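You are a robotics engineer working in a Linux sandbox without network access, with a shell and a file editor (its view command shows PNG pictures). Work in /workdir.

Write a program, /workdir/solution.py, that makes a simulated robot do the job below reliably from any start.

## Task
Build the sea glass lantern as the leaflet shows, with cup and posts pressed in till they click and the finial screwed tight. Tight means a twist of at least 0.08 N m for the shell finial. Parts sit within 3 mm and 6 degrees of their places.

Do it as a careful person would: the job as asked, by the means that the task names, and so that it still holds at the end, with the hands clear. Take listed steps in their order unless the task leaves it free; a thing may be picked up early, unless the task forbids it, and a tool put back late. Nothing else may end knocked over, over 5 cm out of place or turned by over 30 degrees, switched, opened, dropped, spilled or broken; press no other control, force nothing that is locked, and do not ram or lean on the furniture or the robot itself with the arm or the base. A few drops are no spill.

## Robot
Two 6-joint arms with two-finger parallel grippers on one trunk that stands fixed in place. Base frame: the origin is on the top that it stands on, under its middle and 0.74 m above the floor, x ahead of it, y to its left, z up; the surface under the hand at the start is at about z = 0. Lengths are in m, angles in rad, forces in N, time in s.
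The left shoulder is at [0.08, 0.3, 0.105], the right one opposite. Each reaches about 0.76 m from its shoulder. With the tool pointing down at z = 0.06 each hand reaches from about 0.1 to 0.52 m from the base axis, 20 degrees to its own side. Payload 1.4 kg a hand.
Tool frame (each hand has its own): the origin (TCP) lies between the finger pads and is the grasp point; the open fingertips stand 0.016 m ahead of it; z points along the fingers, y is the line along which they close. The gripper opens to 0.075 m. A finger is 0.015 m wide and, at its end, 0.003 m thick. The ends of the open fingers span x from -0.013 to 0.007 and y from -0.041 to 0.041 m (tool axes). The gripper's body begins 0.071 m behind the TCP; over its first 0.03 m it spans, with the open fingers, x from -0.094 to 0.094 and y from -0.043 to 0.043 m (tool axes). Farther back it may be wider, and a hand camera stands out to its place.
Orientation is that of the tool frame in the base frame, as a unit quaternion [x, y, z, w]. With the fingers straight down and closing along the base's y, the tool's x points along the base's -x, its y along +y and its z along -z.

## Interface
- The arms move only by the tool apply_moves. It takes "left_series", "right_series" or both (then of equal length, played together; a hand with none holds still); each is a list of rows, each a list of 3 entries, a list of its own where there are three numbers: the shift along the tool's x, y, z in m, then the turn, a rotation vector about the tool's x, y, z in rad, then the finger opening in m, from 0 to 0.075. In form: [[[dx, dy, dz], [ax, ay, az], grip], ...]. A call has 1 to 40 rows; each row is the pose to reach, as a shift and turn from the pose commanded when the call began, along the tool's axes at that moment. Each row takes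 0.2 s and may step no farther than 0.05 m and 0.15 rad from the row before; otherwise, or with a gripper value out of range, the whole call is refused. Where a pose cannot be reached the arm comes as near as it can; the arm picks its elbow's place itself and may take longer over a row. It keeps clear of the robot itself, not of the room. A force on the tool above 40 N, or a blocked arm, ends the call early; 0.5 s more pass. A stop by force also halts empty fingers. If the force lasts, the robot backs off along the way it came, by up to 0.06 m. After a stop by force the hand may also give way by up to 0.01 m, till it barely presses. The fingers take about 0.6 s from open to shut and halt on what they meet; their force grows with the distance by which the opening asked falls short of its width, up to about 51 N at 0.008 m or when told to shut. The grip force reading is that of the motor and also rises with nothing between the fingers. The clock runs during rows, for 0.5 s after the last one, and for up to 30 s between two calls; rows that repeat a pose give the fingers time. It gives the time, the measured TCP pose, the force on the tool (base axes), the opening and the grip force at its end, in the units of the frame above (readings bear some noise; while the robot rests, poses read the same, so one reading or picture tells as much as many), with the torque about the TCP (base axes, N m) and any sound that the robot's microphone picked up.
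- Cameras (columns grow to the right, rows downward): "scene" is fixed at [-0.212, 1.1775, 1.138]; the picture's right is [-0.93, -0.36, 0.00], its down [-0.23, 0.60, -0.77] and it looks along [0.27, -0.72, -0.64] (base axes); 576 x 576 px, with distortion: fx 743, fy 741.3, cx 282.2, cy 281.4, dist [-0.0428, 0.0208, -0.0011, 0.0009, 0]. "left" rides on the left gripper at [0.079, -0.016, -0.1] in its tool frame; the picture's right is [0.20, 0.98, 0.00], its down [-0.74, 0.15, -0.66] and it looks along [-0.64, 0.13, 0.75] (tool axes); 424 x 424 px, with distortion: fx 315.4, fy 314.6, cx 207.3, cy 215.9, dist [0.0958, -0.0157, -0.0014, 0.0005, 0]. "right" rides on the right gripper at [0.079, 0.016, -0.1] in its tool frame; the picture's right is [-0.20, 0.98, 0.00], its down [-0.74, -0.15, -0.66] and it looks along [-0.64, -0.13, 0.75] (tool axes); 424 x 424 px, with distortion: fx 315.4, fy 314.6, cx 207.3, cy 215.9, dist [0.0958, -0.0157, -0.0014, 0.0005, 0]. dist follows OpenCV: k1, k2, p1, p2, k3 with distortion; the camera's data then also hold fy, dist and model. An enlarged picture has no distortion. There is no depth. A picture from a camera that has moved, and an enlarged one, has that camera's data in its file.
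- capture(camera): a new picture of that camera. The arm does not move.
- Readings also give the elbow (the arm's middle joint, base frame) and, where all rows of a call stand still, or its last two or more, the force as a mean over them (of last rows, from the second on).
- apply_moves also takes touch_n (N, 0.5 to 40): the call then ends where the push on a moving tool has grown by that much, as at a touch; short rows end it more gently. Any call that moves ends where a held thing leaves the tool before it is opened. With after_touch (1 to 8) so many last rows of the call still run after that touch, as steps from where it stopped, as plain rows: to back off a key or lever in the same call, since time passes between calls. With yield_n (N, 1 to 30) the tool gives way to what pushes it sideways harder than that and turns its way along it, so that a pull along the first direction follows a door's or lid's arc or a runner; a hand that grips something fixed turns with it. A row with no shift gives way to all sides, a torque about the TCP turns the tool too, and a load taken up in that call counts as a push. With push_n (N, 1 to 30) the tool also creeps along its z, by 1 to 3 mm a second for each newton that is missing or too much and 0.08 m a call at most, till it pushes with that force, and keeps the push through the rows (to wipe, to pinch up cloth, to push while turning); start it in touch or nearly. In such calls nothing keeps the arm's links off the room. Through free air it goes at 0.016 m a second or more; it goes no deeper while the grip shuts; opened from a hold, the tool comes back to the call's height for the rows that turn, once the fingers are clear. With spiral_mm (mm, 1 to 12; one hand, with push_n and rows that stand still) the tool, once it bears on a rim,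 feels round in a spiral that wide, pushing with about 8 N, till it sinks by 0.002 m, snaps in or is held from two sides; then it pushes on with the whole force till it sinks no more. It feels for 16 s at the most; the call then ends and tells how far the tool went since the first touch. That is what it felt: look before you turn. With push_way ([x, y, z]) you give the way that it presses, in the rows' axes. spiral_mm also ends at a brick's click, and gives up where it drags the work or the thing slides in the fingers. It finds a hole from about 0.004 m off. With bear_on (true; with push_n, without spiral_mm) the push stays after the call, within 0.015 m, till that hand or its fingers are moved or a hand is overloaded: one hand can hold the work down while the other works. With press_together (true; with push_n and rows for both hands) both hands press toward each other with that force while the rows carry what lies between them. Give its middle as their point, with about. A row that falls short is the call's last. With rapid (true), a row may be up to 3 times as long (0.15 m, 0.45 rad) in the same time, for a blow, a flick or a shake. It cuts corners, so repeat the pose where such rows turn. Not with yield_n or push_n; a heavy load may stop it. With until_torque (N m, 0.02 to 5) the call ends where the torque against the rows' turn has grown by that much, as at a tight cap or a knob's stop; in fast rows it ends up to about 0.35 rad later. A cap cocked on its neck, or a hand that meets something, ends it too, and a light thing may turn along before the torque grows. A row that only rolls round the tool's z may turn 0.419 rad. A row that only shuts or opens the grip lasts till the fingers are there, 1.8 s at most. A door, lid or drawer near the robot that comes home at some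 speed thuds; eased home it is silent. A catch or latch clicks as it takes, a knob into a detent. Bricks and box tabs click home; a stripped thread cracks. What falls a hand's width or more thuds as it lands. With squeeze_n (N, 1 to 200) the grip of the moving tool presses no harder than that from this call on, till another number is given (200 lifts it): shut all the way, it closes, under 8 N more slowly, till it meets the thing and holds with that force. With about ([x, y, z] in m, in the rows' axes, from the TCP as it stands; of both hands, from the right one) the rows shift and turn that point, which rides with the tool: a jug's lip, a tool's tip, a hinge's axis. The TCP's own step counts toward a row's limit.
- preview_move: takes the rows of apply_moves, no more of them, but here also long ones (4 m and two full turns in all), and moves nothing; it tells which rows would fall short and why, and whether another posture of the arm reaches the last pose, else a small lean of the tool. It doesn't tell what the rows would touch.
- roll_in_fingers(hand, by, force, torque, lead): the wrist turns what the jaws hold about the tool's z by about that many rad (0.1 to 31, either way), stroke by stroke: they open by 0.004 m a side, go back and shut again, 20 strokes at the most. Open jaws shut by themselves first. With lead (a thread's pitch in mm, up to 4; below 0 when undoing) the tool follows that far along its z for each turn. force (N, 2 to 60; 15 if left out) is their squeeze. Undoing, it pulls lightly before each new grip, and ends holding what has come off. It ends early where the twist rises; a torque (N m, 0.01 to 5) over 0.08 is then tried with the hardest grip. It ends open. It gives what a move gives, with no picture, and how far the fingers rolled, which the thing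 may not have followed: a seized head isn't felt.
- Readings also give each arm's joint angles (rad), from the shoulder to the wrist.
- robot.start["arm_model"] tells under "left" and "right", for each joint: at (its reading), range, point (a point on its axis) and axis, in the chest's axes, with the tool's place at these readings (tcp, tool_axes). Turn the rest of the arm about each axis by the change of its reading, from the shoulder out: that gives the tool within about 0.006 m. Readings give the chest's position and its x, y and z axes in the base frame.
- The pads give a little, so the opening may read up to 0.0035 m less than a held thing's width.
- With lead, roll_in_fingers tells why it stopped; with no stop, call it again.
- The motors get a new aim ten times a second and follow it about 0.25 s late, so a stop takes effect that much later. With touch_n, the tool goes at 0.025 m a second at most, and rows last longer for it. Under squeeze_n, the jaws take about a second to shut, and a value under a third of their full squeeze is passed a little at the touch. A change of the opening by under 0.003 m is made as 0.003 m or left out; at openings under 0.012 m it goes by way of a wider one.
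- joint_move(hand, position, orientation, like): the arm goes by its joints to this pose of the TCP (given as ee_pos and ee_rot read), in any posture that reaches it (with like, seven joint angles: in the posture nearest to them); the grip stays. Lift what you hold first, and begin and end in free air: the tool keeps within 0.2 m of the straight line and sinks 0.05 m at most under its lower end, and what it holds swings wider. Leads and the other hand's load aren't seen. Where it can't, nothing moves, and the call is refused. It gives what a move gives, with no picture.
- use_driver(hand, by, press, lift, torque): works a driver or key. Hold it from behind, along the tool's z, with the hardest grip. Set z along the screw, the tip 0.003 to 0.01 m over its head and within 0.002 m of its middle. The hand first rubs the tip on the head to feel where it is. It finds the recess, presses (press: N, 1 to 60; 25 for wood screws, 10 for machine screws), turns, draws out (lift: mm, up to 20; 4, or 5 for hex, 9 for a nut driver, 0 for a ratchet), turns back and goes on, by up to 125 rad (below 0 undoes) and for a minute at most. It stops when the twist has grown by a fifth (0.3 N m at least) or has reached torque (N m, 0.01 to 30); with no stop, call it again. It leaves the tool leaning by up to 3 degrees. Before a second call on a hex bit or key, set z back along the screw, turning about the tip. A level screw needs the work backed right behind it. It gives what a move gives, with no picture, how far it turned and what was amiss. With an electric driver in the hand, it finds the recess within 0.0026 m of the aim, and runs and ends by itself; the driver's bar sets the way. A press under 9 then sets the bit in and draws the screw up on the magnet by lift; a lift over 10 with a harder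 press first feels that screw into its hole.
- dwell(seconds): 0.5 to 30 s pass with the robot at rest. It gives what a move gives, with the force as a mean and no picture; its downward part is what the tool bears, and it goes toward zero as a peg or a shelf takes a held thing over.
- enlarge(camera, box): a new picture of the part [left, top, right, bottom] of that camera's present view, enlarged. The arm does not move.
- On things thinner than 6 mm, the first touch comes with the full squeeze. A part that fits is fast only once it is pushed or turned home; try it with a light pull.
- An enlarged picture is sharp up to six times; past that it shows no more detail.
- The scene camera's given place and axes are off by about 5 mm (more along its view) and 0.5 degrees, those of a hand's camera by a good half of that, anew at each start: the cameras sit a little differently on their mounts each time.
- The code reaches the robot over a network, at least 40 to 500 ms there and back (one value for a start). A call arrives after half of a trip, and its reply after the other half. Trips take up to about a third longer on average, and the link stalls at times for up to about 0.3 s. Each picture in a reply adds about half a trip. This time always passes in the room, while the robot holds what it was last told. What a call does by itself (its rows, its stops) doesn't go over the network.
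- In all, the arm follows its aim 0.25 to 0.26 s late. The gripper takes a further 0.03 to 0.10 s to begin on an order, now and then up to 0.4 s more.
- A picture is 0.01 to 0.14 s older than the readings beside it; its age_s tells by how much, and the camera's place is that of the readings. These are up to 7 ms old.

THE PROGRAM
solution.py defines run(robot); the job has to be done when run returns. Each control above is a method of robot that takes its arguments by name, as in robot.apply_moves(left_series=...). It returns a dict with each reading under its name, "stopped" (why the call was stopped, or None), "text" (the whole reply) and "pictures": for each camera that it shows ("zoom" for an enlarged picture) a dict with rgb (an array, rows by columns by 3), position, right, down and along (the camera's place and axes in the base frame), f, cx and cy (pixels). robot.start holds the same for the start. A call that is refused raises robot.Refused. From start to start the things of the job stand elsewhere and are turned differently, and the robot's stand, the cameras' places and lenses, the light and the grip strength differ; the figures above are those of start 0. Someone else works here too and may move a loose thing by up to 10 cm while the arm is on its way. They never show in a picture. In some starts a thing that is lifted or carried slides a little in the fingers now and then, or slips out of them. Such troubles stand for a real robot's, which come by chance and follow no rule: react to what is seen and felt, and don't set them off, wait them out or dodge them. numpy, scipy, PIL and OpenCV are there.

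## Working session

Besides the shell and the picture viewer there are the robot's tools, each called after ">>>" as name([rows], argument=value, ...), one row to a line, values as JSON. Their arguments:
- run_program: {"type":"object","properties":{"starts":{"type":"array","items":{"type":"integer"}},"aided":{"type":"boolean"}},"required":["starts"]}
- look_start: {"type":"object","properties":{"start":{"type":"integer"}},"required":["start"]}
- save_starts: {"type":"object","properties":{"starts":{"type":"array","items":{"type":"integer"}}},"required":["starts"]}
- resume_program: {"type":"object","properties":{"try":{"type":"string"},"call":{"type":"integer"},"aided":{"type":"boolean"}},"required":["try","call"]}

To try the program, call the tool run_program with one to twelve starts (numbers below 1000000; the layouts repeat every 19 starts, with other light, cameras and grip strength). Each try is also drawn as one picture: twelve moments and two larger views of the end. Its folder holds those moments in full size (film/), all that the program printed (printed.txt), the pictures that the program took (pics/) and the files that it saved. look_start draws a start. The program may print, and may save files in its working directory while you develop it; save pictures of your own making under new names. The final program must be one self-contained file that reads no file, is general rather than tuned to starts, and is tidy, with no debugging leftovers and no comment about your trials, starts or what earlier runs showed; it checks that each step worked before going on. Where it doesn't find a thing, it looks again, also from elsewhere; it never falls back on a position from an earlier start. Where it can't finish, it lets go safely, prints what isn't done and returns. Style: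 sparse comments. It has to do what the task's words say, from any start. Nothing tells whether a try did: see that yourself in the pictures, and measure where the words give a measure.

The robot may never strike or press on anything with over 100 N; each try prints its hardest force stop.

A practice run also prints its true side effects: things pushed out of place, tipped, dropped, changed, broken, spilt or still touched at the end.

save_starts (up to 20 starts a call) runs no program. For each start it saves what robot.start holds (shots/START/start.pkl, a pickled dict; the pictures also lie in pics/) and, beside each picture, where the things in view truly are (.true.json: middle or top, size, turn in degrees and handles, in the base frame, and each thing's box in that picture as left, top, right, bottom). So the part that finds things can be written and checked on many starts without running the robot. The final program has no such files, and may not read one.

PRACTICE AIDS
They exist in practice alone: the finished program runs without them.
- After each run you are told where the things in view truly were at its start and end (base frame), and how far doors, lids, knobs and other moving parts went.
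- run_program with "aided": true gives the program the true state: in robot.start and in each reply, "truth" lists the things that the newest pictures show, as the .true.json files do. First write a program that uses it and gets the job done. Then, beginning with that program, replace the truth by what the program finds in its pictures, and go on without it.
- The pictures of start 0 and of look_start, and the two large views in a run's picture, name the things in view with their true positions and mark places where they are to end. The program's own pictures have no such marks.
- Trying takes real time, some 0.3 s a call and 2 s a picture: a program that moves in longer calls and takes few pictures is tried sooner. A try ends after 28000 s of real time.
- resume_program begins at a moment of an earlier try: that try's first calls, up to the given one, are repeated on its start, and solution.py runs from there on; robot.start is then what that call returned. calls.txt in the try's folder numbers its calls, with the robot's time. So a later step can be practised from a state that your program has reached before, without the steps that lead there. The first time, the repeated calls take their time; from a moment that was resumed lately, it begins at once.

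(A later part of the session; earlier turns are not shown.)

```bash
cd /workdir && cat src/h_work.py src/h_zfind.py
```

```text
# ---------------------------------------------------------------- handling things

BUMPED = spread(0.008, 0, 0, 5)
SLIDING = np.array([0.0015, 0.0002, 0.0015, 0.005, 0.04, 0.005])
SLID = np.array([0.008, 0.0008, 0.008, 0.03, 0.05, 0.03])
LOOSE = 0.013
SET_DOWN = spread(0.003, 0.0003, 0.3, 3)


class Worker:
    """Looks at things, takes them and sets them down."""

    def __init__(self, robot):
        self.rig = Rig(robot)
        self.world, self.random = self.rig.world, np.random.default_rng(0)

    def known(self, kind):
        return [body for body in self.world.things() if body.kind == kind]

    def corners(self, bodies):
        return np.vstack([apply(self.world.pose(body), body.shape.corners) for body in bodies])

    def see(self, picture, bodies):
        """Fit a group of bodies to a picture. It may have been shifted a little on the table or in the fingers."""
        world, root = self.world, bodies[0]
        seen = observe(world, picture, bodies, 0.86 if root.kind == 'pane' and root.parent in HANDS else 0.7)
        if seen is not None:  # DEBUG
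            note('   see', picture.number, picture.camera, '%s %.2f n%d s%.0f' % world.last, 'OK' if seen else 'NO')  # DEBUG
        if seen is False and root.parent in HANDS:
            seen = self.see_slid(picture, root)
            note('   again', '%s %.2f n%d s%.0f' % world.last, seen)  # DEBUG
        elif seen is False and root.parent is None:
            P = world.P.copy()
            world.doubt(root, BUMPED, flat_pose(*world.pose(root)[:3, 3]))
            seen = bool(observe(world, picture, bodies, 0.8, 90))
            world.P = world.P if seen else P
            note('   again', '%s %.2f n%d s%.0f' % world.last, seen)  # DEBUG
        return seen

    def see_slid(self, picture, body):
        """Search the ways in which a held body can have slid and swung between the pads."""
        world = self.world
        state, local = (world.x.copy(), world.P.copy(), body.anchor), world.local(body)
        down = -world.pose(body.parent)[2, :3] * (1, 0, 1)
        for least, drop, swing in itertools.product((0.95, 0.85), (0, 0.014, 0.028), (0, 0.1, -0.1, 0.22, -0.22)):
            world.put(body, pose(drop * down, axis_turn(1, swing)) @ local, SLID, body.parent, np.eye(4))
            if observe(world, picture, [body], least, 90):
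                return True
        world.x, world.P, body.anchor = state
        return False

    def look(self, camera, *groups, points=None, margin=0.012):
        """Take a picture of groups of bodies and fit each group in turn."""
        points = self.corners(sum(groups, [])) if points is None else points
        picture = self.rig.picture(camera, points, margin)
        seen = [self.see(picture, group) for group in groups]
        sketch(self.world, picture, text=str(seen))  # DEBUG
        return seen

    def in_view(self, camera, points, but=()):
        eye, lens = self.world.pose(self.world.cameras[camera]), self.rig.lenses[camera]
        ahead = apply(inverse(eye), points)[:, 2] > 0.05
        return ahead & lens.shows(lens.pixels(eye, points), 10) & ~self.world.hidden(points, camera, eye[:3, 3], but)

    def park(self, hand):
        if np.abs(self.world.joints(hand) - home(hand)).max() > 0.1:
            self.rig.travel(hand, home(hand))

    def swept(self, hand, postures):
        """Balls that fill the arm in all these postures."""
        balls, radii = arm_balls(self.world.arm(hand), np.asarray(postures), OPEN)
        balls = np.c_[balls.reshape(-1, 3), np.tile(radii, len(balls))]
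        return balls[balls[:, 3] > 0.005]

    def make_way(self, hand, postures):
        """If the other arm is near these postures, send it home, or farther aside."""
        world, idle, swept = self.world, other(hand), self.swept(hand, postures)
        if Room(world, idle, skip=world.things(), balls=swept).clearance(world.joints(idle))[0] < 0.015:
            outward = 1 if idle == 'left' else -1
            berths = home(idle) + [(outward * swing, -rise, 0, 0, 0, 0) for rise in (0, 0.3, 0.6) for swing in (0, 0.4, 0.8, 1.2)]
            self.rig.travel(idle, berths[np.minimum(Room(world, idle, balls=swept).clearance(berths), 0.025).argmax()])

    def go(self, hand, q, later=()):
        self.make_way(hand, [q, *later])
        try:
            cut = self.rig.travel(hand, q)
        except NoWay:
            self.park(other(hand))
            cut = self.rig.travel(hand, q)
        if cut:
            raise Failed(f'the {hand} arm was stopped on its way')

    def watch(self, hand, points, cost, distances=(0.2, 0.36), heights=(15, 70), balls=None, but=()):
        """Bring a camera to a place that shows the points well; cost rates postures and places."""
        world = self.world
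        q, eyes = vantages(world, hand, np.mean(points, 0), distances, heights, self.random)
        costs = cost(q, eyes) + 0.1 * np.linalg.norm((q - world.joints(hand)) * JOINT_COST, axis=1)
        order = np.argsort(costs)[:200]
        order = order[Room(world, hand, balls=balls).clearance(q[order]) > 0.025][:30] if len(order) else order
        hidden = [world.hidden(points, hand, eyes[k], but, [other(hand)]).mean() for k in order]
        for k in order[np.argsort(costs[order] + 3 * np.array(hidden))][:3]:
            try:
                return not self.rig.travel(hand, q[k])
            except NoWay:
                continue
        return False

    def take(self, body, grasp):
        """Go to the body, look again, grip it and lift it."""
        world, rig, hand, handling = self.world, self.rig, grasp.hand, HANDLING[body.kind]

        def target():
            return skewed(body.shape, world.pose(body), grasp.skew) @ grasp.tool

        note('take', body, hand, 'tilt %.0f' % (tilt_of(target() @ pose(R=DOWN)) / DEGREE), grasp.postures[1], grasp.skew or '')  # DEBUG
        body.grasps.append(grasp)
        rig.grip[hand] = handling.opening
        self.go(hand, grasp.postures[0], grasp.postures)
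        if not self.look(hand, world.family(body.root), points=self.corners([body]), margin=0.03)[0]:
            raise Astray(body)
        stopped = rig.slide(hand, backed_off(target(), 0.03))
        seen = self.look(hand, world.family(body.root), points=self.corners([body]), margin=0.02)[0]
        if stopped or seen is False or rig.slide(hand, target(), 0.3):
            self.withdraw(hand, handling.opening)
            raise Astray(body)
        rig.nudge(hand, target(), within=0.0009, tries=3)
        miss = difference(inverse(target()) @ world.pose(hand), np.eye(4))
        if np.linalg.norm(miss[:3]) < 0.007:
            rig.set_grip(hand, 0.0, squeeze_n=handling.squeeze)
        note('   miss', miss * 1000, 'gap %.1f' % (world.gap[hand] * 1000), rig.reply[hand + '_grasp_force'])  # DEBUG
        if not rig.holds(hand, body):
            self.withdraw(hand, handling.opening)
            raise Astray(body)
        local = inverse(grasp.tool @ nudged(np.eye(4), miss * (1, 0, 1, 0, 1, 0)))
        # A part may slide in the fingers, so it is lifted well clear of its slot.
        rise = handling.entry + HOVER if body.root.kind == 'base' else handling.lift + 0.02 * (body.root.kind in RACKS)
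        world.put(body, local, np.array([0.0012, 0.0005, 0.0012, 0.012, 0.03, 0.012]) * (1 + 5 * abs(grasp.skew)), hand, np.eye(4))
        if handling.lift:
            self.lift(hand, rise)

    def slide_in_reach(self, hand, T, pace=0.4):
        """Move the tool straight toward a pose, as far as the arm reaches."""
        way = line(self.world.pose(hand), T, 8)
        reached = np.cumprod(self.world.arm(hand).reach(way[1:])[1] > 0.01 - LIMIT_ROOM).sum()
        self.rig.slide(hand, way[reached], pace)

    def lift(self, hand, by):
        self.slide_in_reach(hand, shifted(self.world.pose(hand), by * UP), 0.25)

    def touch_down(self, hand, most):
        """Lower the hand till what it holds rests on something."""
        tool = self.world.pose(hand)
        for depth in np.arange(0.006, most, 0.006):
            self.slide_in_reach(hand, shifted(tool, -depth * UP), 0.2)
            if self.world.pose(hand)[2, 3] > tool[2, 3] - depth + 0.005:
                break
        self.rig.relax(hand)

    def withdraw(self, hand, opening):
        self.rig.set_grip(hand, opening)
        self.slide_in_reach(hand, backed_off(self.world.pose(hand)))

    def release(self, body, parent, local, sigmas):
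        hand = body.parent
        self.world.put(body, local, sigmas, parent, flat_pose(*local[:3, 3]))
        body.checked = True
        self.withdraw(hand, HANDLING[body.kind].opening)

    def vacant(self, spots, room, but=None, foot=0.05):
        world = self.world
        gaps = [thing.shape.distance(apply(inverse(world.pose(thing)), spots)) for thing in world.things() if thing is not but]
        gaps += [np.linalg.norm(spots - place, axis=1) - foot for place in (*FOOT.values(), POLE[0, :3])]
        return (np.min(gaps, 0) > room) & world.on_table(spots) & (spots[:, 1] > world.wall)

    def free_spots(self, body):
        """Places on the table with room for the body, the roomy and near ones first."""
        world, here = self.world, self.world.pose(body)[:3, 3] * (1, 1, 0)
        spots = np.vstack([apply(world.pose(body), body.shape.middle) * (1, 1, 0),
                           list(itertools.product(np.arange(0.14, 0.46, 0.04), np.arange(-0.38, 0.39, 0.04), [0]))])
        spots = spots[self.vacant(spots + 0.01 * UP, body.shape.radius + 0.002, body, foot=0.07)]
        cramped, chosen = ~self.vacant(spots + 0.01 * UP, body.shape.radius + 0.02, body, foot=0.12), []
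        for spot in spots[np.argsort(np.linalg.norm(spots - here, axis=1) + 0.3 * cramped)]:
            if all(np.linalg.norm(spot - taken) > 0.1 for taken in chosen):
                chosen.append(spot)
        return chosen[:6]

    def set_down(self, body, rest):
        """Put a held body on the table."""
        world, rig, hand = self.world, self.rig, body.parent
        tool = rest @ inverse(world.local(body))
        self.go(hand, world.arm(hand).solve(shifted(tool, 0.03 * UP)))
        world.doubt(body, SLIDING, np.eye(4))
        self.look(hand, [body])
        tool = rest @ inverse(world.local(body))
        rig.slide(hand, shifted(tool, 0.003 * UP), 0.25)
        rig.creep(hand, shifted(tool, -0.002 * UP))
        self.release(body, None, rest, SET_DOWN)
        if not self.look(hand, [body], margin=0.03)[0]:
            raise Astray(body)

    def check_hold(self, pane):
        """See that a lifted pane has not slid far in the fingers."""
        world = self.world
        world.doubt(pane, SLID, np.eye(4))
        seen = self.look(pane.parent, [pane])[0]
        note('   hold', seen, difference(world.local(pane) @ pane.grasps[-1].tool, np.eye(4)) * 1000, world.gap[pane.parent])  # DEBUG
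        if seen is False or np.linalg.norm((world.local(pane) @ pane.grasps[-1].tool)[:3, 3]) > 0.015:
            raise Astray(pane)

    def regrip(self, pane):
        """A pane cannot be picked up once it lies flat, so it is stood on the table between loosened fingers and gripped anew."""
        world, rig, hand, tool = self.world, self.rig, pane.parent, pane.grasps[-1].tool
        self.lift(hand, 0.02)
        rests = np.array([flat_pose(*spot, yaw) for spot in self.free_spots(pane) for yaw in np.arange(12) * math.pi / 6]).reshape(-1, 4, 4)
        q, room = world.arm(hand).reach(rests @ tool)
        rests = rests[(room > 0.1) & (Room(world, hand, LOOSE, [pane], ()).clearance(q) > 0.015)]
        grasp = plan_grasp(world, pane, rests, hover=0.04, spare=0.008)
        if not grasp:
            raise Failed('there is no room to grip the pane anew')
        note('regrip', rests[grasp.goal][:3, 3])  # DEBUG
        self.go(hand, grasp.postures[2], grasp.postures)
        self.touch_down(hand, 0.052)
        T = world.pose(pane)
        note('   touched', difference(T, rests[grasp.goal]) * 1000, rig.reply[hand + '_force'], world.gap[hand])  # DEBUG
        rig.set_grip(hand, LOOSE)
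        sketch(world, rig.picture(hand))  # DEBUG
        rig.slide(hand, flat_pose(*T[:2, 3], 0, yaw_of(T)) @ tool, 0.15)
        sketch(world, rig.picture(hand))  # DEBUG
        rig.set_grip(hand, 0.0)
        world.put(pane, inverse(tool), SLIDING, hand, np.eye(4))
        self.lift(hand, 0.04)

    def relay(self, body, goals):
        """Lay the body down anew, in a pose from which it can be taken to one of the goals."""
        world = self.world
        rests = np.array([flat_pose(*spot, yaw) @ rest for spot in self.free_spots(body) for rest in rests_of(body.kind)[:2]
                          for yaw in np.arange(8) * math.pi / 4]).reshape(-1, 4, 4)
        costs = np.linalg.norm(rests[:, :2, 3] - world.pose(body)[:2, 3], axis=1) + [ease(world, body.kind, rest, goals) for rest in rests]
        rests = rests[np.argsort(costs)[:np.isfinite(costs).sum()]]
        # The closing fingers swing the light finial into line with them, so a tight spot may be reached askew.
        skews = (0.0, 0.15, -0.15, 0.3, -0.3) if body.kind == 'finial' else (0.0,)
        for skew, first in itertools.product(skews, range(0, len(rests), 6)):
            good = [rest for rest in rests[first:first + 6] if plan_grasp(world, body, goals, start=rest)]
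            options = variants(body.shape, np.reshape(good, (-1, 4, 4))).reshape(-1, 4, 4)
            grasp = good and plan_grasp(world, body, options, skew=skew)
            if grasp:
                note('relay', body, options[grasp.goal][:3, 3], options[grasp.goal][:3, 2])  # DEBUG
                if body.parent not in HANDS:
                    self.take(body, grasp)
                return self.set_down(body, options[grasp.goal])
        raise Failed(f'no arm can take the {body} to its place')


# ---------------------------------------------------------------- finding things

LANDMARKS = ('base', 'roof', 'frame', 'pane block', 'post block')
VIEWS = 45
LEANING = spread(0.003, 0.004, 9, 3)
SPOTS = np.array(list(itertools.product(np.arange(0.02, 0.66, 0.04), np.arange(-0.54, 0.45, 0.04), [0.02])))


class Finder(Worker):
    """Searches the table with all cameras."""

    def shown(self, camera, family):
        return self.in_view(camera, np.vstack([apply(self.world.pose(body), body.shape.skin) for body in family]), family).mean()

    def recognise(self, camera, body, spot, wood):
        """Take a close picture of a spot, and keep the body there if its edges and colours show."""
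        world, patch = self.world, PATCHES[body.kind]
        state = world.x.copy(), world.P.copy()
        picture = self.rig.picture(camera, spot[None], body.shape.radius + patch.reach)
        match(world, picture, body, spot)
        family = world.family(body)
        world.last = ('', 0, 0, 0)  # DEBUG
        on_table = spot[2] < patch.height + 0.001
        seen = on_table and observe(world, picture, family, 0.8, 70, each=0.55)
        if not seen and body.grasps and body.kind != 'base':
            world.doubt(body, LEANING, flat_pose(*apply(world.pose(body), body.shape.middle)))
            seen = observe(world, picture, family, 0.8, 70)
        shown = len(tints_of(world, picture, family)) / sum(len(member.shape.skin) for member in family)
        tint = tints_of(world, picture, family if body.kind in RACKS else [body])
        share = likeness(tint - wood, patch.colours).mean() if len(tint) else 0
        good = seen and shown > (0.5 if body.kind == 'leaflet' else 0.35) and (share > 0.25 or (body.lost_at is not None and body.kind in RACKS))
        note('   candidate', picture.number, camera, body.kind.replace(' ', '_'), '%.3f %.3f' % tuple(apply(world.pose(body), body.shape.middle)[:2]), '%.2f n %d s %.0f' % world.last[1:], 'colour %.2f shown %.2f' % (share, shown), good)  # DEBUG
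        sketch(world, picture, family, '%s %s' % (body.kind, good))  # DEBUG
        if not good:
            world.x, world.P = state
            world.forget(body)
        body.checked = bool(good) and body.kind == 'leaflet'
        return good

    def check(self, picture, body):
        """Fit a thing on the table to a picture, or to a closer one. Forget it if it is not there."""
        world, camera, family = self.world, picture.camera, self.world.family(body)
        seen = observe(world, picture, family, 0.8, 110, each=0.55) if body.kind in LANDMARKS else None
        if seen is not None:  # DEBUG
            note('   see', picture.number, picture.camera, '%s %.2f n%d s%.0f' % world.last, 'OK' if seen else 'NO')  # DEBUG
        clear = self.shown(camera, family) > 0.72 and not any(body in self.bearers(part) for part in world.missing())
        if clear and (seen is False or (seen is None and camera != 'scene' and not body.checked)):
            picture = self.rig.picture(camera, self.corners(family), 0.03)
            seen = observe(world, picture, family, 0.72, 40, each=0.5)
            note('   closer', picture.number, picture.camera, '%s %.2f n%d s%.0f' % world.last, 'OK' if seen else 'NO')  # DEBUG
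            sketch(world, picture, family, str(seen))  # DEBUG
            if seen is False and (body.kind not in RACKS or world.children(body)):
                note('   forget', body)  # DEBUG
                world.lose(body)
        if seen:
            body.checked |= clear and camera != 'scene'
            if body.kind == 'candle' and body.checked and tilt_of(world.pose(body)) > 1:
                body.checked = right_way_round(world, picture, body)
            for pane in world.children(body):
                pane.blueness += (tints_of(world, picture, [pane])[:, 1] - WOOD[1] - 0.15).sum()

    def bearers(self, part):
        """The things that a part which has been dropped may have landed on."""
        if not part.grasps or part.lost_at is None or part.kind == 'base':
            return []
        return [thing for kind in ('base', *RACKS) for thing in self.known(kind)
                if np.linalg.norm((self.world.pose(thing)[:3, 3] - part.lost_at)[:2]) < 0.18]

    def ledge(self, bearer):
        """The middle of its top; that of the base is the top of the posts, once they all stand."""
        return self.world.pose(bearer)[:3, 3] + UP * (self.world.height(bearer) if len(self.world.children(bearer)) > 5 else BASE_TOP)

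    def search(self, camera):
        """Take a picture, check the known things in it and look for all that is missing."""
        world, picture = self.world, self.rig.picture(camera)
        for body in world.things():
            if body.parent is None:
                self.check(picture, body)
        edge = table_edge(world, picture)
        note('   edge', picture.number, camera, edge)  # DEBUG
        world.wall = edge or world.wall
        scan = Scan(world, picture) if world.missing() else None
        for body in world.missing():
            spots = list(scan.patches(body.kind, 2))
            if body.lost_at is not None and self.in_view(camera, body.lost_at[None] + 0.01 * UP)[0]:
                spots.append(body.lost_at + PATCHES[body.kind].height * UP)
            spots += [spot for bearer in self.bearers(body) for spot in scan.patches(body.kind, 1, self.ledge(bearer))]
            if any(self.recognise(camera, body, spot, scan.wood) for spot in spots):
                scan.blank_known()
        sketch(world, picture)  # DEBUG

    def calibrate(self, hand, views):
        """Look at the large things from widely different postures, which shows the arm's errors."""
        world, visited = self.world, [self.world.joints(hand)]
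        for k in range(views):
            near = sorted((body for body in world.things() if body.kind in LANDMARKS),
                          key=lambda body: (body.kind != 'base', body.kind in RACKS, np.linalg.norm(world.pose(body)[:3, 3] - FOOT[hand])))
            if not near:
                break
            body = near[k % 3 == 2 and len(near) > 1]

            def sameness(q, eyes):
                return 2 * np.linalg.norm(eyes - world.pose(body)[:3, 3], axis=1) - np.linalg.norm(q[:, None] - visited, axis=2).min(1)

            if self.watch(hand, self.corners([body]), sameness, (0.22, 0.42), (30, 85), but=[body]):
                visited.append(world.joints(hand))
                before = world.pose(hand)  # DEBUG
                self.search(hand)
                note('calibrate', hand, difference(world.pose(hand), before) * 1000)  # DEBUG
        self.park(hand)

    def explore(self, done):
        """Look at doubtful things, and over the table from where things were lost, till done says so."""
        world = self.world
        lost = [body.lost_at for body in world.missing() if body.lost_at is not None]
        distances = np.linalg.norm(SPOTS - (lost[0] if lost else (0.3, -0.1, 0)), axis=1)
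        worth = 1 / (1 + (distances / (0.1 if lost else 0.4)) ** 2)
        close = np.linalg.norm(SPOTS[:, None] - SPOTS, axis=2) < 0.1
        self.search('scene')
        for count in range(VIEWS):
            if done():
                return
            if world.unchecked() and (count % 3 < 2 or not world.missing()):
                family = world.family(self.random.choice(world.unchecked()))
                points = self.corners(family)
            else:
                spots = close[np.argmax(close @ (worth * self.vacant(SPOTS, 0.02)))]
                family, points = (), SPOTS[spots]
                worth[spots] *= 0.4
            middle = points.mean(0)
            nearer = HANDS[int(middle[1] < self.random.normal(0, 0.1))]
            for hand in sorted((nearer, other(nearer)), key=lambda hand: len(world.children(hand))):
                self.park(other(hand))
                if self.watch(hand, points, lambda q, eyes: 0.5 - 0.5 * unit(eyes - middle)[:, 2], (0.3, 0.5), (35, 90), but=family):
                    note('explore', hand, middle, [str(body) for body in world.missing()], [str(body) for body in world.unchecked()])  # DEBUG
                    self.search(hand)
                    worth[self.in_view(hand, SPOTS)] *= 0.6
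                    break
        for body in world.unchecked():
            body.checked = True
        if self.wanted():
            raise NotFound('not found: ' + ', '.join(map(str, self.wanted())))

    def wanted(self):
        return [body for body in self.world.missing() if body.kind != 'leaflet']

    def survey(self):
        world, rig = self.world, self.rig
        for hand in HANDS:
            rig.slide(hand, shifted(world.pose(hand), (-0.04, 0, 0.035)))
            rig.follow(hand, [home(hand)])
        self.explore(lambda: any(body.kind in LANDMARKS for body in world.things()))
        for hand in HANDS:
            self.calibrate(hand, 6)
        self.explore(lambda: not world.missing() + world.unchecked())
```

```bash
cd /workdir && cat src/i_build.py src/j_screw.py
```

```text
# ---------------------------------------------------------------- putting parts in their places

# For each kind, the part that bears it and its places on that part.
SEATS = {'cup': ('base', flat_pose(0, 0, BASE_TOP)[None]), 'candle': ('cup', flat_pose(0, 0, CUP_FLOOR)[None]),
         'post': ('base', pose(square(PITCH, SOCKET_FLOOR))),
         'pane': ('base', np.array([flat_pose(0, 0, 0, k * math.pi / 2) @ flat_pose(0, PITCH, BASE_TOP) for k in (0, 2, 1, 3)])),
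         'frame': ('base', flat_pose(0, 0, SOCKET_FLOOR + POST_SHOULDER)[None]), 'roof': ('frame', flat_pose(0, 0, 0.004)[None]),
         'finial': ('roof', flat_pose(0, 0, ROOF_TOP)[None])}
Seat = collections.namedtuple('Seat', 'host local')


def seat_play(body):
    """How far a part may stray from its seat when the fingers open."""
    return spread(0.0003, 0.0015, 0.3, 0.3) if body.kind == 'pane' else spread(0.001, 0.002, 1.5, 2)


def seats_on_base(kind):
    host, seats = SEATS[kind]
    return seats if host == 'base' else seats_on_base(host)[0] @ seats


class Fitter(Finder):
    """Puts parts on the base."""

    @property
    def base(self):
        return self.world.all('base')[0]

    @property
    def panes(self):
        """The two blue panes, then the two green ones."""
        return sorted(self.world.all('pane'), key=lambda pane: -pane.blueness)

    def stands(self):
        """Poses for the base from which the arms reach all seats, the best first."""
        world, now = self.world, self.world.pose(self.base)
        steps = [(0.0, 0.0)] + [r * p[:2] for r in (0.022, 0.045, 0.07, 0.1) for p in circle(1, 0, 12)]
        stands, costs = [now], [-0.25]
        for step, slack in itertools.product(steps, (-0.15, 0, 0.15)):
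            x, y = now[:2, 3] + step
            by = wrap(math.atan2(y - FOOT['right'][1], x - FOOT['right'][0]) + math.pi / 4 + slack - yaw_of(now), math.pi / 2)
            stands.append(flat_pose(x, y, 0, yaw_of(now) + by))
            costs.append(0.3 * abs(by) + 4 * np.linalg.norm(step))
        stands, costs = np.array(stands), np.array(costs)
        for kind in ('post', 'pane', 'frame', 'roof'):
            some = self.known(kind)[::3]
            for body in some:
                goals = variants(body.shape, stands[:, None] @ seats_on_base(kind))
                costs += ease(world, kind, world.pose(body), goals).max(1) / len(some)
        rest = [body for body in world.things() if body not in world.family(self.base) and body.parent is None]
        around = np.vstack([apply(world.pose(body), body.shape.skin) for body in rest] + [POLE[:1, :3] + circle(0.065, 0)]
                           + [FOOT[hand] + rectangle(x, 0.04, 0) for hand in HANDS for x in (0.03, 0.05)]) * (1, 1, 0) + 0.012 * UP
        for k in np.flatnonzero(np.isfinite(costs))[1:]:
            gaps = self.base.shape.distance(apply(inverse(line(now, stands[k], 8)), around)).min(1)
            costs[k] += np.inf if gaps[1:].min() < min(0.008, gaps[0]) else 20 * max(0.035 - gaps[-1], 0)
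        return [stands[k] for k in np.argsort(costs) if np.isfinite(costs[k])]

    def serves(self, stand):
        """Whether the panes, which are the hardest to place, can reach all their seats on a base that stands there."""
        return all(plan_grasp(self.world, pane, variants(pane.shape, stand @ seat), spare=0.008)
                   for seat in SEATS['pane'][1] for pane in self.known('pane')[::3])

    def place_base(self):
        """Slide and turn the base till all its seats are in good reach."""
        world, rig, base = self.world, self.rig, self.base
        for _ in range(4):
            now = world.pose(base)
            for stand in filter(self.serves, self.stands()[:40]):
                if np.allclose(stand, now):
                    return
                grasp = plan_grasp(world, base, stand[None], hover=0.0)
                if grasp:
                    break
            else:
                raise Failed('there is no place for the base from which its seats are in reach')
            note('base from', now[:2, 3] * 1000, 'by', difference(stand, now) * 1000)  # DEBUG
            self.take(base, grasp)
            hand, grip, arm = grasp.hand, inverse(world.local(base)), world.arm(grasp.hand)
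            way = arm.solve(line(world.pose(base), shifted(stand, world.pose(base)[2, 3] * UP), 12)[1:] @ grip)
            self.make_way(hand, way[::2])
            rig.follow(hand, way, 0.25)
            for _ in range(3):
                lag = np.clip(arm.solve(stand @ grip) - world.joints(hand), -0.06, 0.06)
                rig.send(hand, np.linspace(rig.aim[hand], rig.aim[hand] + lag, 5)[1:])
            rig.relax(hand)
            T = world.pose(base)
            self.release(base, None, flat_pose(*T[:2, 3], 0, yaw_of(T)), spread(0.006, 0.0002, 0.1, 5))
            if not self.look(hand, world.family(base))[0]:
                raise Astray(base)
            note('base missed by', difference(world.pose(base), stand) * 1000)  # DEBUG

    def place(self, seat):
        return self.world.pose(seat.host) @ seat.local

    def offset(self, body, seat):
        return difference(self.world.pose(body), self.place(seat))

    def over(self, body, seat, rise):
        """The tool pose that holds the body that far above its seat."""
        return shifted(self.place(seat), rise * UP) @ inverse(self.world.local(body))

    def meeting(self, body, seat):
        """Points on the foot of a held body, and where they are to enter."""
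        foot = body.shape.corners[body.shape.corners[:, 2] < 0.012]
        mouth = shifted(self.place(seat), HANDLING[body.kind].entry * UP)
        return np.vstack([apply(self.world.pose(body), foot), apply(mouth, foot)])

    def sight_in(self, body, seat, margin=0.025, last_try=False):
        """Look at a held body together with its seat, with every camera that has them in view."""
        world, hand, points = self.world, body.parent, self.meeting(body, seat)
        verdicts = []
        for camera in (hand, 'scene', other(hand)):
            if camera == hand or self.in_view(camera, points, [body, seat.host]).mean() > 0.5:
                verdicts.append(self.look(camera, world.family(self.base), [body], points=points, margin=margin if camera == hand else 0.03))
                note('   sight', camera, verdicts[-1], self.offset(body, seat) * 1000, '+-%.2f' % (1000 * world.doubt_between(body, seat.host, points.mean(0))[0]))  # DEBUG
        for thing, seen in zip((self.base, body), zip(*verdicts)):
            if False in seen and True not in seen:
                if last_try:
                    raise Astray(thing)
                self.call_observer(body, seat)
                return self.sight_in(body, seat, 0.1, True)

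    def call_observer(self, body, seat):
        """Bring the other hand's camera to where it looks across the direction that is most in doubt."""
        world, hand, points = self.world, body.parent, self.meeting(body, seat)
        middle = points.mean(0)
        doubtful = world.doubt_between(body, seat.host, middle)[1]
        tools = [self.over(body, seat, 0), backed_off(self.over(body, seat, 0)), world.pose(hand)]

        def cost(q, eyes):
            return 2 * (unit(eyes - middle) @ doubtful) ** 2 + 3 * np.linalg.norm(eyes - middle, axis=1)

        self.watch(other(hand), points, cost, (0.16, 0.4), (15, 55), self.swept(hand, world.arm(hand).solve(np.array(tools))), [body, seat.host])

    def aim_at(self, body, seat, scatter):
        """Bring a held body just above the mouth of its seat, off by a chance amount. Gives that amount."""
        rig, hand, entry = self.rig, body.parent, HANDLING[body.kind].entry
        stray = np.r_[self.random.normal(0, scatter, 2), 0]
        if self.world.arm(hand).reach(self.over(body, seat, entry + 0.004))[1] < -LIMIT_ROOM:
            raise Failed(f'the {body} has slid too far in the fingers')
        rig.slide(hand, self.over(body, seat, entry + 0.007), 0.2)
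        rig.creep(hand, shifted(self.over(body, seat, entry + 0.004), stray))
        self.sight_in(body, seat)
        rig.nudge(hand, shifted(self.over(body, seat, entry + 0.002), stray), self.world.local(body)[:3, 3])
        note('   aimed', self.offset(body, seat) * 1000)  # DEBUG
        return stray

    def enter(self, body, seat):
        """Lower a held body from above its seat till it has slipped in."""
        world, rig, hand, entry = self.world, self.rig, body.parent, HANDLING[body.kind].entry
        depth = 0.022 if body.kind == 'pane' else entry
        self.sight_in(body, seat, 0.1)
        for attempt in range(7):
            if attempt in (1, 4) or (attempt == 0 and world.doubt_between(body, seat.host, self.place(seat)[:3, 3])[0] > 0.001):
                self.call_observer(body, seat)
                self.sight_in(body, seat)
            stray = self.aim_at(body, seat, 0.0003 * max(attempt - 1, 0))
            for rise in np.linspace(entry - 0.002, entry - depth, int(depth / 0.006) + 2):
                rig.creep(hand, shifted(self.over(body, seat, rise), stray))
                note('   down to %.1f' % (rise * 1000), self.offset(body, seat) * 1000, rig.reply[hand + '_force'])  # DEBUG
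                if self.offset(body, seat)[2] > rise + 0.005:
                    break
            if self.offset(body, seat)[2] < entry - 0.55 * depth:
                return
            rig.slide(hand, self.over(body, seat, entry + 0.01), 0.2)
            world.doubt(body, SLIDING, np.eye(4))
        raise Failed(f'the {body} would not go into its place')

    def press(self, body):
        """Press a held body home, a little harder each time. True if it clicked."""
        rig, hand = self.rig, body.parent
        rest, force = rig.aim[hand], 0
        for more in (10, 17, 24, 31, 37):
            if rig.clicked:
                break
            if rig.lean(hand, rest, self.world.pose(body)[:3, 3], force, more):
                return rig.clicked
            force = more
            note('   press', force, rig.reply[hand + '_force'], rig.clicked)  # DEBUG
        rig.lean(hand, rest, self.world.pose(body)[:3, 3], force, 0)
        return rig.clicked

    def free_seats(self, body):
        """The places on its host that are still open to a part. Panes of one colour go opposite each other."""
        world, (host, places) = self.world, SEATS[body.kind]
        if body.kind == 'pane':
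            places = places[:2] if body in self.panes[:2] else places[2:]
        taken = [world.local(part)[:3, 3] for part in world.children(self.base) if part.kind == body.kind and part.seated]
        places = [place for place in places if all(np.linalg.norm(place[:3, 3] - spot) > 0.02 for spot in taken)]
        return variants(body.shape, np.array(places)).reshape(-1, 4, 4)

    def fetch(self, body):
        """Take a part and hold it above one of its places. Gives that seat."""
        world, host = self.world, self.known(SEATS[body.kind][0])[0]
        options = self.free_seats(body)
        grasp = plan_grasp(world, body, world.pose(host) @ options)
        if not grasp and body.kind != 'pane':
            self.relay(body, world.pose(host) @ options)
        elif not grasp and body.parent in HANDS:
            self.regrip(body)
        grasp = grasp or plan_grasp(world, body, world.pose(host) @ options)
        if not grasp:
            raise Failed(f'no arm can take the {body} to its place')
        hand, seat = grasp.hand, Seat(host, options[grasp.goal])
        if body.parent not in HANDS:
            self.take(body, grasp)
        if body.kind == 'pane':
            self.check_hold(body)
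        # Panes slide farthest in the fingers, so they are brought in higher where the arm allows it.
        rises = HANDLING[body.kind].entry + HOVER + np.array((0, 0.005, 0.01, 0.015) if body.kind == 'pane' else (0,))
        hovers, room = world.arm(hand).reach(np.array([self.over(body, seat, rise) for rise in rises]))
        hover = hovers[max(np.flatnonzero((room > 0) & (Room(world, hand, balls=()).clearance(hovers) > 0.008)), default=0)]
        note('   hover', hover, 'tilt %.0f' % (tilt_of(world.arm(hand).forward(hover) @ pose(R=DOWN)) / DEGREE), room)  # DEBUG
        self.go(hand, hover)
        world.doubt(body, SLIDING, np.eye(4))
        return seat

    def lower(self, body, seat):
        """Take a part that has entered its seat all the way down."""
        rig, hand = self.rig, body.parent
        if body.kind == 'pane':
            for rise in np.linspace(self.offset(body, seat)[2], 0, 5)[1:]:
                rig.slide(hand, self.over(body, seat, rise), 0.2)
                note('   down to %.1f' % (rise * 1000), self.offset(body, seat) * 1000, rig.reply[hand + '_force'])  # DEBUG
                if self.offset(body, seat)[2] > rise + 0.008:
                    if self.offset(body, seat)[2] > PANE_HEIGHT / 2:
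                        raise Failed('the pane stuck in its grooves')
                    # It is the grip that makes it bind: let go, it slides the rest of the way.
                    return rig.relax(hand)
        rig.creep(hand, self.over(body, seat, -0.002))
        if body.kind in CLICKING and not self.press(body):
            raise Failed(f'the {body} did not click')

    def sits(self, body):
        """Whether a part that was put on the base is within bounds of a seat."""
        goals = variants(body.shape, seats_on_base(body.kind)).reshape(-1, 4, 4)
        misses = np.array([difference(self.world.local(body), goal) for goal in goals])
        limits = np.array([0.003, 0.003, 0.0035, 0.09, 0.09, 0.09 if body.shape.period else np.inf])
        misses[:, 2] = np.maximum(misses[:, 2], 0)
        return (np.abs(misses) < limits).all(1).any()

    def seat(self, body):
        """Fetch a part, put it in its place and see that it is there."""
        world, rig, base = self.world, self.rig, self.base
        seat = self.fetch(body)
        hand = body.parent
        rig.clicked = False
        try:
            self.enter(body, seat)
            self.lower(body, seat)
        except Failed:
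            if rig.holds(hand, body):
                self.lift(hand, max(HANDLING[body.kind].entry + HOVER - self.offset(body, seat)[2], 0))
            raise
        note('   seated', self.offset(body, seat) * 1000, rig.reply[hand + '_force'])  # DEBUG
        self.release(body, base, inverse(world.pose(base)) @ self.place(seat), seat_play(body))
        body.seated = True
        seen = [self.look(camera, world.family(base), [body], points=self.corners([body]), margin=0.025)[1] for camera in (hand, 'scene')]
        note('   verify', self.offset(body, seat) * 1000)  # DEBUG
        trace_truth(self, body)  # DEBUG
        if True not in seen or not self.sits(body):
            raise Astray(body)


# ---------------------------------------------------------------- screwing the finial on

THREAD_START = 0.0062
THREAD_PITCH = 0.001
STROKE_GRASP = pinch(0, math.pi / 4, (0, 0, 0.017)) @ flat_pose(0, 0, -0.008)
STROKE_OPENING = 0.048
# Twice the twist that is asked for, since it is only reckoned from the motors.
TIGHT = 2 * 0.08


class Screwer(Fitter):
    """Turns the finial in strokes about the stud, since the hand cannot point straight down at that height."""

    def circling(self, hand, seat, tool, turns, rise):
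        return self.world.arm(hand).reach(shifted(self.place(seat), rise * UP) @ pose(R=axis_turn(2, turns)) @ tool)

    def longest_stroke(self, hand, finial, seat, tool, rise):
        """The longest clockwise run of turns about the stud that the arm can follow."""
        turns = np.arange(540, -180, -4) * DEGREE
        q, room = self.circling(hand, seat, tool, turns, rise)
        free = room > 0.03
        if free.any():
            free[free] = Room(self.world, hand, STROKE_OPENING, [finial], ()).clearance(q[free]) > 0.002
        runs = [turns[list(run)] for good, run in itertools.groupby(range(len(turns)), free.__getitem__) if good]
        return max(runs, key=len, default=())

    def start_thread(self, finial):
        """Set the finial on the stud, turn it till the thread has it, and let go."""
        world, rig = self.world, self.rig
        seat = self.fetch(finial)
        hand = finial.parent
        for attempt in range(5):
            turns = self.longest_stroke(hand, finial, seat, inverse(world.local(finial)), THREAD_START)
            if len(turns) < 6:
                raise Failed('the arm has no room to turn the finial')
            seat, turns = Seat(seat.host, seat.local @ flat_pose(0, 0, 0, turns[0])), turns - turns[0]
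            self.go(hand, world.arm(hand).solve(self.over(finial, seat, 0.022)),
                    self.circling(hand, seat, inverse(world.local(finial)), turns[::4], 0.0)[0])
            self.sight_in(finial, seat, 0.05)
            if attempt == 1:
                self.call_observer(finial, seat)
            self.aim_at(finial, seat, 0.0003 * attempt)
            for rise in (0.007, 0.003):
                rig.creep(hand, self.over(finial, seat, rise))
            tool = inverse(world.local(finial))
            if self.on_stud(finial, seat) or self.lifts_roof(finial, seat):
                self.make_way(hand, self.circling(hand, seat, tool, turns[::4], 0.0)[0])
                rig.follow(hand, self.circling(hand, seat, tool, turns, 0.0025)[0], 0.7)
                turned = Seat(seat.host, seat.local @ flat_pose(0, 0, 0, turns[-1]))
                if self.on_stud(finial, turned) or self.lifts_roof(finial, turned):
                    rig.creep(hand, self.over(finial, turned, THREAD_START))
                    world.put(finial, inverse(world.pose(self.base)) @ shifted(self.place(turned), THREAD_START * UP),
                              spread(0.0005, 0.001, 1, 0), self.base)
                    finial.seated = True
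                    rig.set_grip(hand, STROKE_OPENING)
                    rig.follow(hand, self.circling(hand, seat, tool, turns[:len(turns) // 2:-1], THREAD_START)[0])
                    return self.withdraw(hand, STROKE_OPENING)
                rig.follow(hand, self.circling(hand, seat, tool, turns[::-1], THREAD_START)[0], 0.7)
            self.lift(hand, 0.018)
        raise Failed('the finial would not go onto its stud')

    def on_stud(self, finial, seat):
        self.world.doubt(finial, SLIDING, np.eye(4))
        with contextlib.suppress(Astray):
            self.sight_in(finial, seat)
            offset = self.offset(finial, seat)
            return offset[2] < THREAD_START + 0.001 and np.linalg.norm(offset[:2]) < 0.002 and np.linalg.norm(offset[3:5]) < 5 * DEGREE
        return False

    def lifts_roof(self, finial, seat):
        """Raise the finial by less than the roof's depth in the frame. If the thread has it, the roof comes along and is set back."""
        world, hand, roof = self.world, finial.parent, seat.host
        lowered, local = self.over(finial, seat, 0.003), world.local(roof)
        self.rig.creep(hand, self.over(finial, seat, THREAD_START + 0.0055))
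        world.doubt(roof, spread(0.001, 0.005, 2, 1))
        with contextlib.suppress(Astray):
            self.sight_in(finial, seat)
        caught = self.offset(finial, seat)[2] < THREAD_START + 0.0025
        note('   lifts roof', caught, self.offset(finial, seat) * 1000)  # DEBUG
        if caught:
            self.rig.creep(hand, lowered)
        world.put(roof, local, seat_play(roof), roof.parent)
        return caught

    def height(self, hand, finial, seat):
        """How far the finial is seen to stand above the roof."""
        self.world.doubt(finial, spread(0.0005, 0.001, 0.5, 0))
        if not any(self.look(camera, self.world.family(self.base), points=self.corners([finial]), margin=0.02)[0] for camera in (hand, 'scene')):
            self.withdraw(hand, STROKE_OPENING)
            raise Astray(finial)
        note('   height', self.offset(finial, seat) * 1000)  # DEBUG
        return self.offset(finial, seat)[2]

    def stroke(self, hand, finial, seat, turns, rise, squeeze, **options):
        """Grip (unless squeeze is 0), turn through the turns and open. Gives the twist at the end, and whether the turn was stopped early."""
        world, rig = self.world, self.rig
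        before = wrap(yaw_of(inverse(self.place(seat)) @ world.pose(hand) @ inverse(STROKE_GRASP)) - turns[0])
        rig.follow(hand, self.circling(hand, seat, STROKE_GRASP, turns[0] + np.linspace(before, 0, 30), rise)[0])
        if squeeze and not 0.023 < rig.set_grip(hand, 0.0, squeeze_n=squeeze) < 0.031:
            self.withdraw(hand, STROKE_OPENING)
            raise Astray(finial)
        cut = rig.follow(hand, self.circling(hand, seat, STROKE_GRASP, turns, rise - 0.0015)[0], **options)
        lever = world.pose(hand)[:3, 3] - self.place(seat)[:3, 3]
        twist = (rig.reply[hand + '_ft_torque'] + np.cross(lever, rig.reply[hand + '_force']))[2]
        note('   stroke', squeeze, 'twist %.2f' % twist, rig.reply[hand + '_ft_torque'], rig.reply[hand + '_force'], rig.reply[hand + '_grasp_force'], cut and cut[:80])  # DEBUG
        rig.set_grip(hand, STROKE_OPENING)
        return twist, bool(cut)

    def screw(self, finial):
        """Screw the finial down, then tighten it with a grip that is just firm enough."""
        world, seat = self.world, Seat(self.known('roof')[0], SEATS['finial'][1][0])
        strokes = {hand: self.longest_stroke(hand, finial, seat, STROKE_GRASP, 0.0) for hand in HANDS}
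        hand, turns = max(strokes.items(), key=lambda item: len(item[1]))
        if len(turns) < 6:
            raise Failed('no arm has room to turn the finial')
        middle, rise, squeeze = turns[len(turns) // 2 - 2:][:4], max(self.offset(finial, seat)[2], 0), 17
        tool = shifted(self.place(seat), rise * UP) @ flat_pose(0, 0, 0, middle[0]) @ STROKE_GRASP
        note('screw', hand, 'stroke %.0f' % (np.ptp(turns) / DEGREE))  # DEBUG
        self.rig.grip[hand] = STROKE_OPENING
        self.go(hand, world.arm(hand).solve(backed_off(tool, 0.05)), self.circling(hand, seat, STROKE_GRASP, turns[::4], 0.0)[0])
        rise = max(self.height(hand, finial, seat), 0)
        self.rig.slide(hand, shifted(self.place(seat), rise * UP) @ flat_pose(0, 0, 0, middle[0]) @ STROKE_GRASP)
        for count in range(int(10 * 2 * math.pi / np.ptp(turns))):
            twist, stopped = self.stroke(hand, finial, seat, turns, rise, 13, until_torque=0.12)
            if stopped or twist > 0.12 or count % 3 == 2:
                rise = max(self.height(hand, finial, seat), 0)
            if rise < 0.0013 and (stopped or twist > 0.12):
                idle, *twists = [self.stroke(hand, finial, seat, middle, rise, grip)[0] for grip in (0, squeeze, squeeze)]
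                if min(twists) - max(idle, 0) > TIGHT:
                    return self.withdraw(hand, STROKE_OPENING)
                squeeze = min(squeeze + 3, 26)
        self.withdraw(hand, STROKE_OPENING)
        raise Failed('the finial did not come tight')
```

```bash
cd /workdir && cat src/k_job.py src/y_trace.py; cat t_tr.sh
```

```text
# ---------------------------------------------------------------- the job

TRIES = 6


class Builder(Screwer):
    """Follows the leaflet, and gets back on course when a step goes wrong."""

    def __init__(self, robot):
        super().__init__(robot)
        self.base_placed, self.tight = False, False

    def unplaced(self):
        """The parts that are not yet on the base, in the leaflet's order."""
        world = self.world
        parts = [*world.all('cup'), *world.all('candle'), *world.all('post'), *self.panes, *world.all('frame'), *world.all('roof'), *world.all('finial')]
        return [part for part in parts if not part.seated]

    def let_go(self, body):
        """Lower a held body onto a free part of the table till it rests, and open the fingers."""
        world, hand = self.world, body.parent
        T, middle, room = world.pose(hand), apply(world.pose(body), body.shape.middle), Room(world, hand)
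        lowest, height = min(self.corners([body])[:, 2].min(), apply(T, (0, 0, 0.02))[2]), room.floor + 0.025
        tools = np.array([flat_pose(*spot[:2], 0, yaw) @ flat_pose(*-middle[:2], height - lowest) @ T
                          for spot in self.free_spots(body) for yaw in (0, 0.5, -0.5, 1, -1)]).reshape(-1, 4, 4)
        q, reach = world.arm(hand).reach(tools)
        for posture in q[reach > 0.05]:
            if body.kind != 'base' and room.clearance(posture)[0] > 0.01:
                with contextlib.suppress(NoWay):
                    self.go(hand, posture)
                    self.touch_down(hand, height + 0.02)
                    break
        world.lose(body)
        self.withdraw(hand, HANDLING[body.kind].opening)

    def inspect(self, body, host):
        """See from two places whether a body is on its host as believed."""
        world, verdicts, eyes = self.world, [], []
        points = self.corners([body])
        middle = points.mean(0)

        def cost(q, places):
            return 3 * np.linalg.norm(places - middle, axis=1) + sum(2 * (unit(places - middle) @ unit(eye - middle)) for eye in eyes)

        for hand in sorted(HANDS, key=lambda hand: np.linalg.norm(FOOT[hand] - middle)) * 2:
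            if len(verdicts) < 2 and self.watch(hand, points, cost, (0.22, 0.4), (30, 80), but=[body]):
                eyes.append(world.pose(world.cameras[hand])[:3, 3])
                picture = self.rig.picture(hand, points, 0.05)
                if self.see(picture, [member for member in world.family(host) if member is not body]) is False:
                    verdicts.append((False, False))
                else:
                    verdicts.append((True, observe(world, picture, [body], 0.7, 40)))
                sketch(world, picture, text=str(verdicts[-1]))  # DEBUG
        note('   inspect', body, verdicts)  # DEBUG
        if verdicts and not any(host_seen for host_seen, _ in verdicts):
            world.lose(host)
            return True
        return any(seen for _, seen in verdicts)

    def berths(self, body):
        """Free seats and rack slots that a part could have dropped into, each with what bears it."""
        world = self.world
        places = [(self.base, place) for place in seats_on_base(body.kind)] if body.kind in SEATS and body in self.unplaced()[:1] else []
        places += [(world.all(rack)[0], place) for rack, (kind, slots) in RACKS.items() if kind == body.kind for place in slots]
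        return [(host, place) for host, place in places if host.anchor is not None and
                all(np.linalg.norm(world.local(part)[:3, 3] - place[:3, 3]) > 0.01 for part in world.children(host) if part is not body)]

    def recover(self, body):
        """See what has become of a thing that was not where it should be."""
        world, holder = self.world, body.parent
        note('RECOVER', body, holder, world.pose(body)[:3, 3])  # DEBUG
        if holder in HANDS and self.rig.holds(holder, body):
            (self.regrip if body.kind == 'pane' else self.let_go)(body)
        elif holder in HANDS:
            world.lose(body)
            self.withdraw(holder, HANDLING[body.kind].opening)
            for host, place in self.berths(body):
                if body.anchor is None and np.linalg.norm((world.pose(host) @ place)[:2, 3] - body.lost_at[:2]) < 0.02:
                    world.put(body, place, 2 * seat_play(body), host)
                    if not self.inspect(body, host):
                        world.forget(body)
                    elif host is self.base:
                        body.seated = body.kind not in CLICKING and self.sits(body)
        elif holder is None:
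            world.lose(body)
        else:
            world.doubt(body, 2 * seat_play(body))
            if not self.inspect(body, holder):
                world.lose(body)
            elif body.seated and body.kind != 'finial':
                body.seated = self.sits(body)

    def persist(self, step):
        """Try a step till it works, finding again what goes astray."""
        world, lost = self.world, None
        for tries_left in range(TRIES, -1, -1):
            try:
                if lost:
                    self.recover(lost)
                if self.wanted():
                    self.base_placed &= self.base.anchor is not None
                    self.explore(lambda: not self.wanted() + world.unchecked())
                return step()
            except (Failed, self.rig.robot.Refused) as trouble:
                note('TROUBLE', trouble)  # DEBUG
                checkpoint(self, 'trouble%d' % self.rig.robot.calls)  # DEBUG
                lost = getattr(trouble, 'body', None)
                if not tries_left or isinstance(trouble, NotFound):
                    raise

    def next_step(self):
        world, part = self.world, (self.unplaced() or [None])[0]
        if not self.base_placed and not any(post.seated for post in world.all('post')):
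            if part.parent in HANDS:
                self.relay(part, world.pose(self.known(SEATS[part.kind][0])[0]) @ self.free_seats(part))
            self.place_base()
            self.base_placed = True
        if part is None:
            self.screw(world.all('finial')[0])
            self.tight = True
        elif part.kind == 'finial':
            self.start_thread(part)
        else:
            self.seat(part)

    def build(self):
        self.survey()
        checkpoint(self, 'survey')  # DEBUG
        while not self.tight:
            self.persist(self.next_step)
            checkpoint(self, 'left%d' % len(self.unplaced()))  # DEBUG

    def finish(self):
        """Leave the hands empty and clear of the work."""
        for hand in HANDS:
                for body in self.world.children(hand):
                    self.let_go(body)
                self.park(hand)


def run(robot):
    robot = Counted(robot)  # DEBUG
    builder = Builder(robot)
    try:
        builder.build()
    except Exception as trouble:
        note(__import__('traceback').format_exc())  # DEBUG
        left = [str(part) for part in builder.unplaced()] + ['tightening the finial']
        print(f'Stopped, as {trouble}. Not done: {", ".join(left)}.')
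    builder.finish()
    if builder.base.anchor is not None:  # DEBUG
        builder.rig.picture('scene', builder.corners(builder.world.family(builder.base)), 0.03)  # DEBUG
    checkpoint(builder, 'end')  # DEBUG
    save_calls()  # DEBUG


import pickle, time
LOG = open('log.txt', 'w', buffering=1)
PICS = []
T0 = time.time()
np.set_printoptions(precision=2, suppress=True, linewidth=200)


def note(*words):
    print('%4d' % (time.time() - T0), *words, file=LOG)


CALLS = []


def trace_call(rig, hand, cut, options):
    r = rig.reply
    CALLS.append(dict(hand=hand, aim=rig.aim[hand], q=rig.world.q[hand], F=r[hand + '_force'], M=r[hand + '_ft_torque'], gap=r[hand + '_finger_gap'],
                      text=r['text'], clock=r['clock'], truth=r.get('truth'), options=options))
    odd = [l for l in r['text'].split('\n') if l and not l.startswith(('left_', 'right_', 'clock', 'chest', 'truth', 'Moved', 'Done', 'left joints', 'right joints'))]
    if cut or any(w in r['text'] for w in ('click', 'thud', 'crack', 'sound', 'heard')):
        note('   call', len(CALLS), hand, 'CUT' if cut else '', cut, ' / '.join(odd)[:300])


def trace_picture(rig, picture, data):
    picture.number = len(PICS)
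    PICS.append(None)


def sketch(world, picture, bodies=None, text=''):
    im = picture.rgb[..., ::-1].copy()
    bodies = world.things() if bodies is None else bodies
    for x in Sight(world, picture, bodies, 5).pixels if bodies else ():
        cv2.circle(im, (int(round(x[0] * 16)), int(round(x[1] * 16))), 10, (0, 0, 255), -1, cv2.LINE_AA, 4)
    cv2.putText(im, '%d %s %s' % (picture.number, picture.camera[0], text), (3, 14), 0, 0.5, (0, 255, 255), 1)
    cv2.imwrite('s%03d.jpg' % picture.number, im, [cv2.IMWRITE_JPEG_QUALITY, 88])


def save_calls():
    pickle.dump(CALLS, open('calls.pkl', 'wb'))


KIND = {'lantern base': 'base', 'corner post': 'post', 'sea glass pane': 'pane', 'top frame': 'frame', 'lantern roof': 'roof', 'candle cup': 'cup',
        'votive candle': 'candle', 'shell finial': 'finial', 'post block': 'post block', 'pane block': 'pane block'}


class Counted:
    def __init__(self, robot):
        self.robot, self.start, self.Refused, self.calls, self.truth = robot, robot.start, robot.Refused, 0, None

    def __getattr__(self, name):
        def call(**kw):
            self.calls += 1
            r = getattr(self.robot, name)(**kw)
            self.truth = r.get('truth') or self.truth
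            return r
        return call


def trace_truth(worker, body):
    truth = getattr(worker.rig.robot, 'truth', None)
    if truth:
        p = worker.world.pose(body)[:3, 3]
        t = min((t for t in truth if KIND.get(t['name']) == body.kind), key=lambda t: np.linalg.norm(t['centre'][:2] - p[:2]), default=None)
        note('   truth', t and (t['centre'], t['foot_top_z'], t['yaw'], t['tilt']), 'mine', p * 1000)


class Saver(pickle.Pickler):
    def persistent_id(self, thing):
        if isinstance(thing, type) and globals().get(thing.__name__) is thing:
            return 'class', thing.__name__
        if isinstance(thing, Shape):
            return 'shape', next(k for k, s in SHAPES.items() if s is thing)
        if isinstance(thing, Counted):
            return 'robot', ''


def restore(path, robot):
    class Loader(pickle.Unpickler):
        def persistent_load(self, key):
            return {'class': globals(), 'shape': SHAPES, 'robot': {'': robot}}[key[0]][key[1]]
    worker, calls, pictures = Loader(open(path, 'rb')).load()
    if robot:
        robot.calls = calls
    return worker


def checkpoint(worker, name):
    Saver(open(f'ck_{name}.pkl', 'wb')).dump((worker, worker.rig.robot.calls, len(PICS)))
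    note('CHECKPOINT', name, 'call', worker.rig.robot.calls)
#!/bin/sh
python3 /workdir/t_ent.py $1
for d in /workdir/runs/$1_start*; do grep -E "TROUBLE|RECOVER|CUT|thud|crack" $d/log.txt | grep -v "torque grew" | cut -c1-130 | head -${2:-12} | sed "s/^/${d##*start}: /"; done
```

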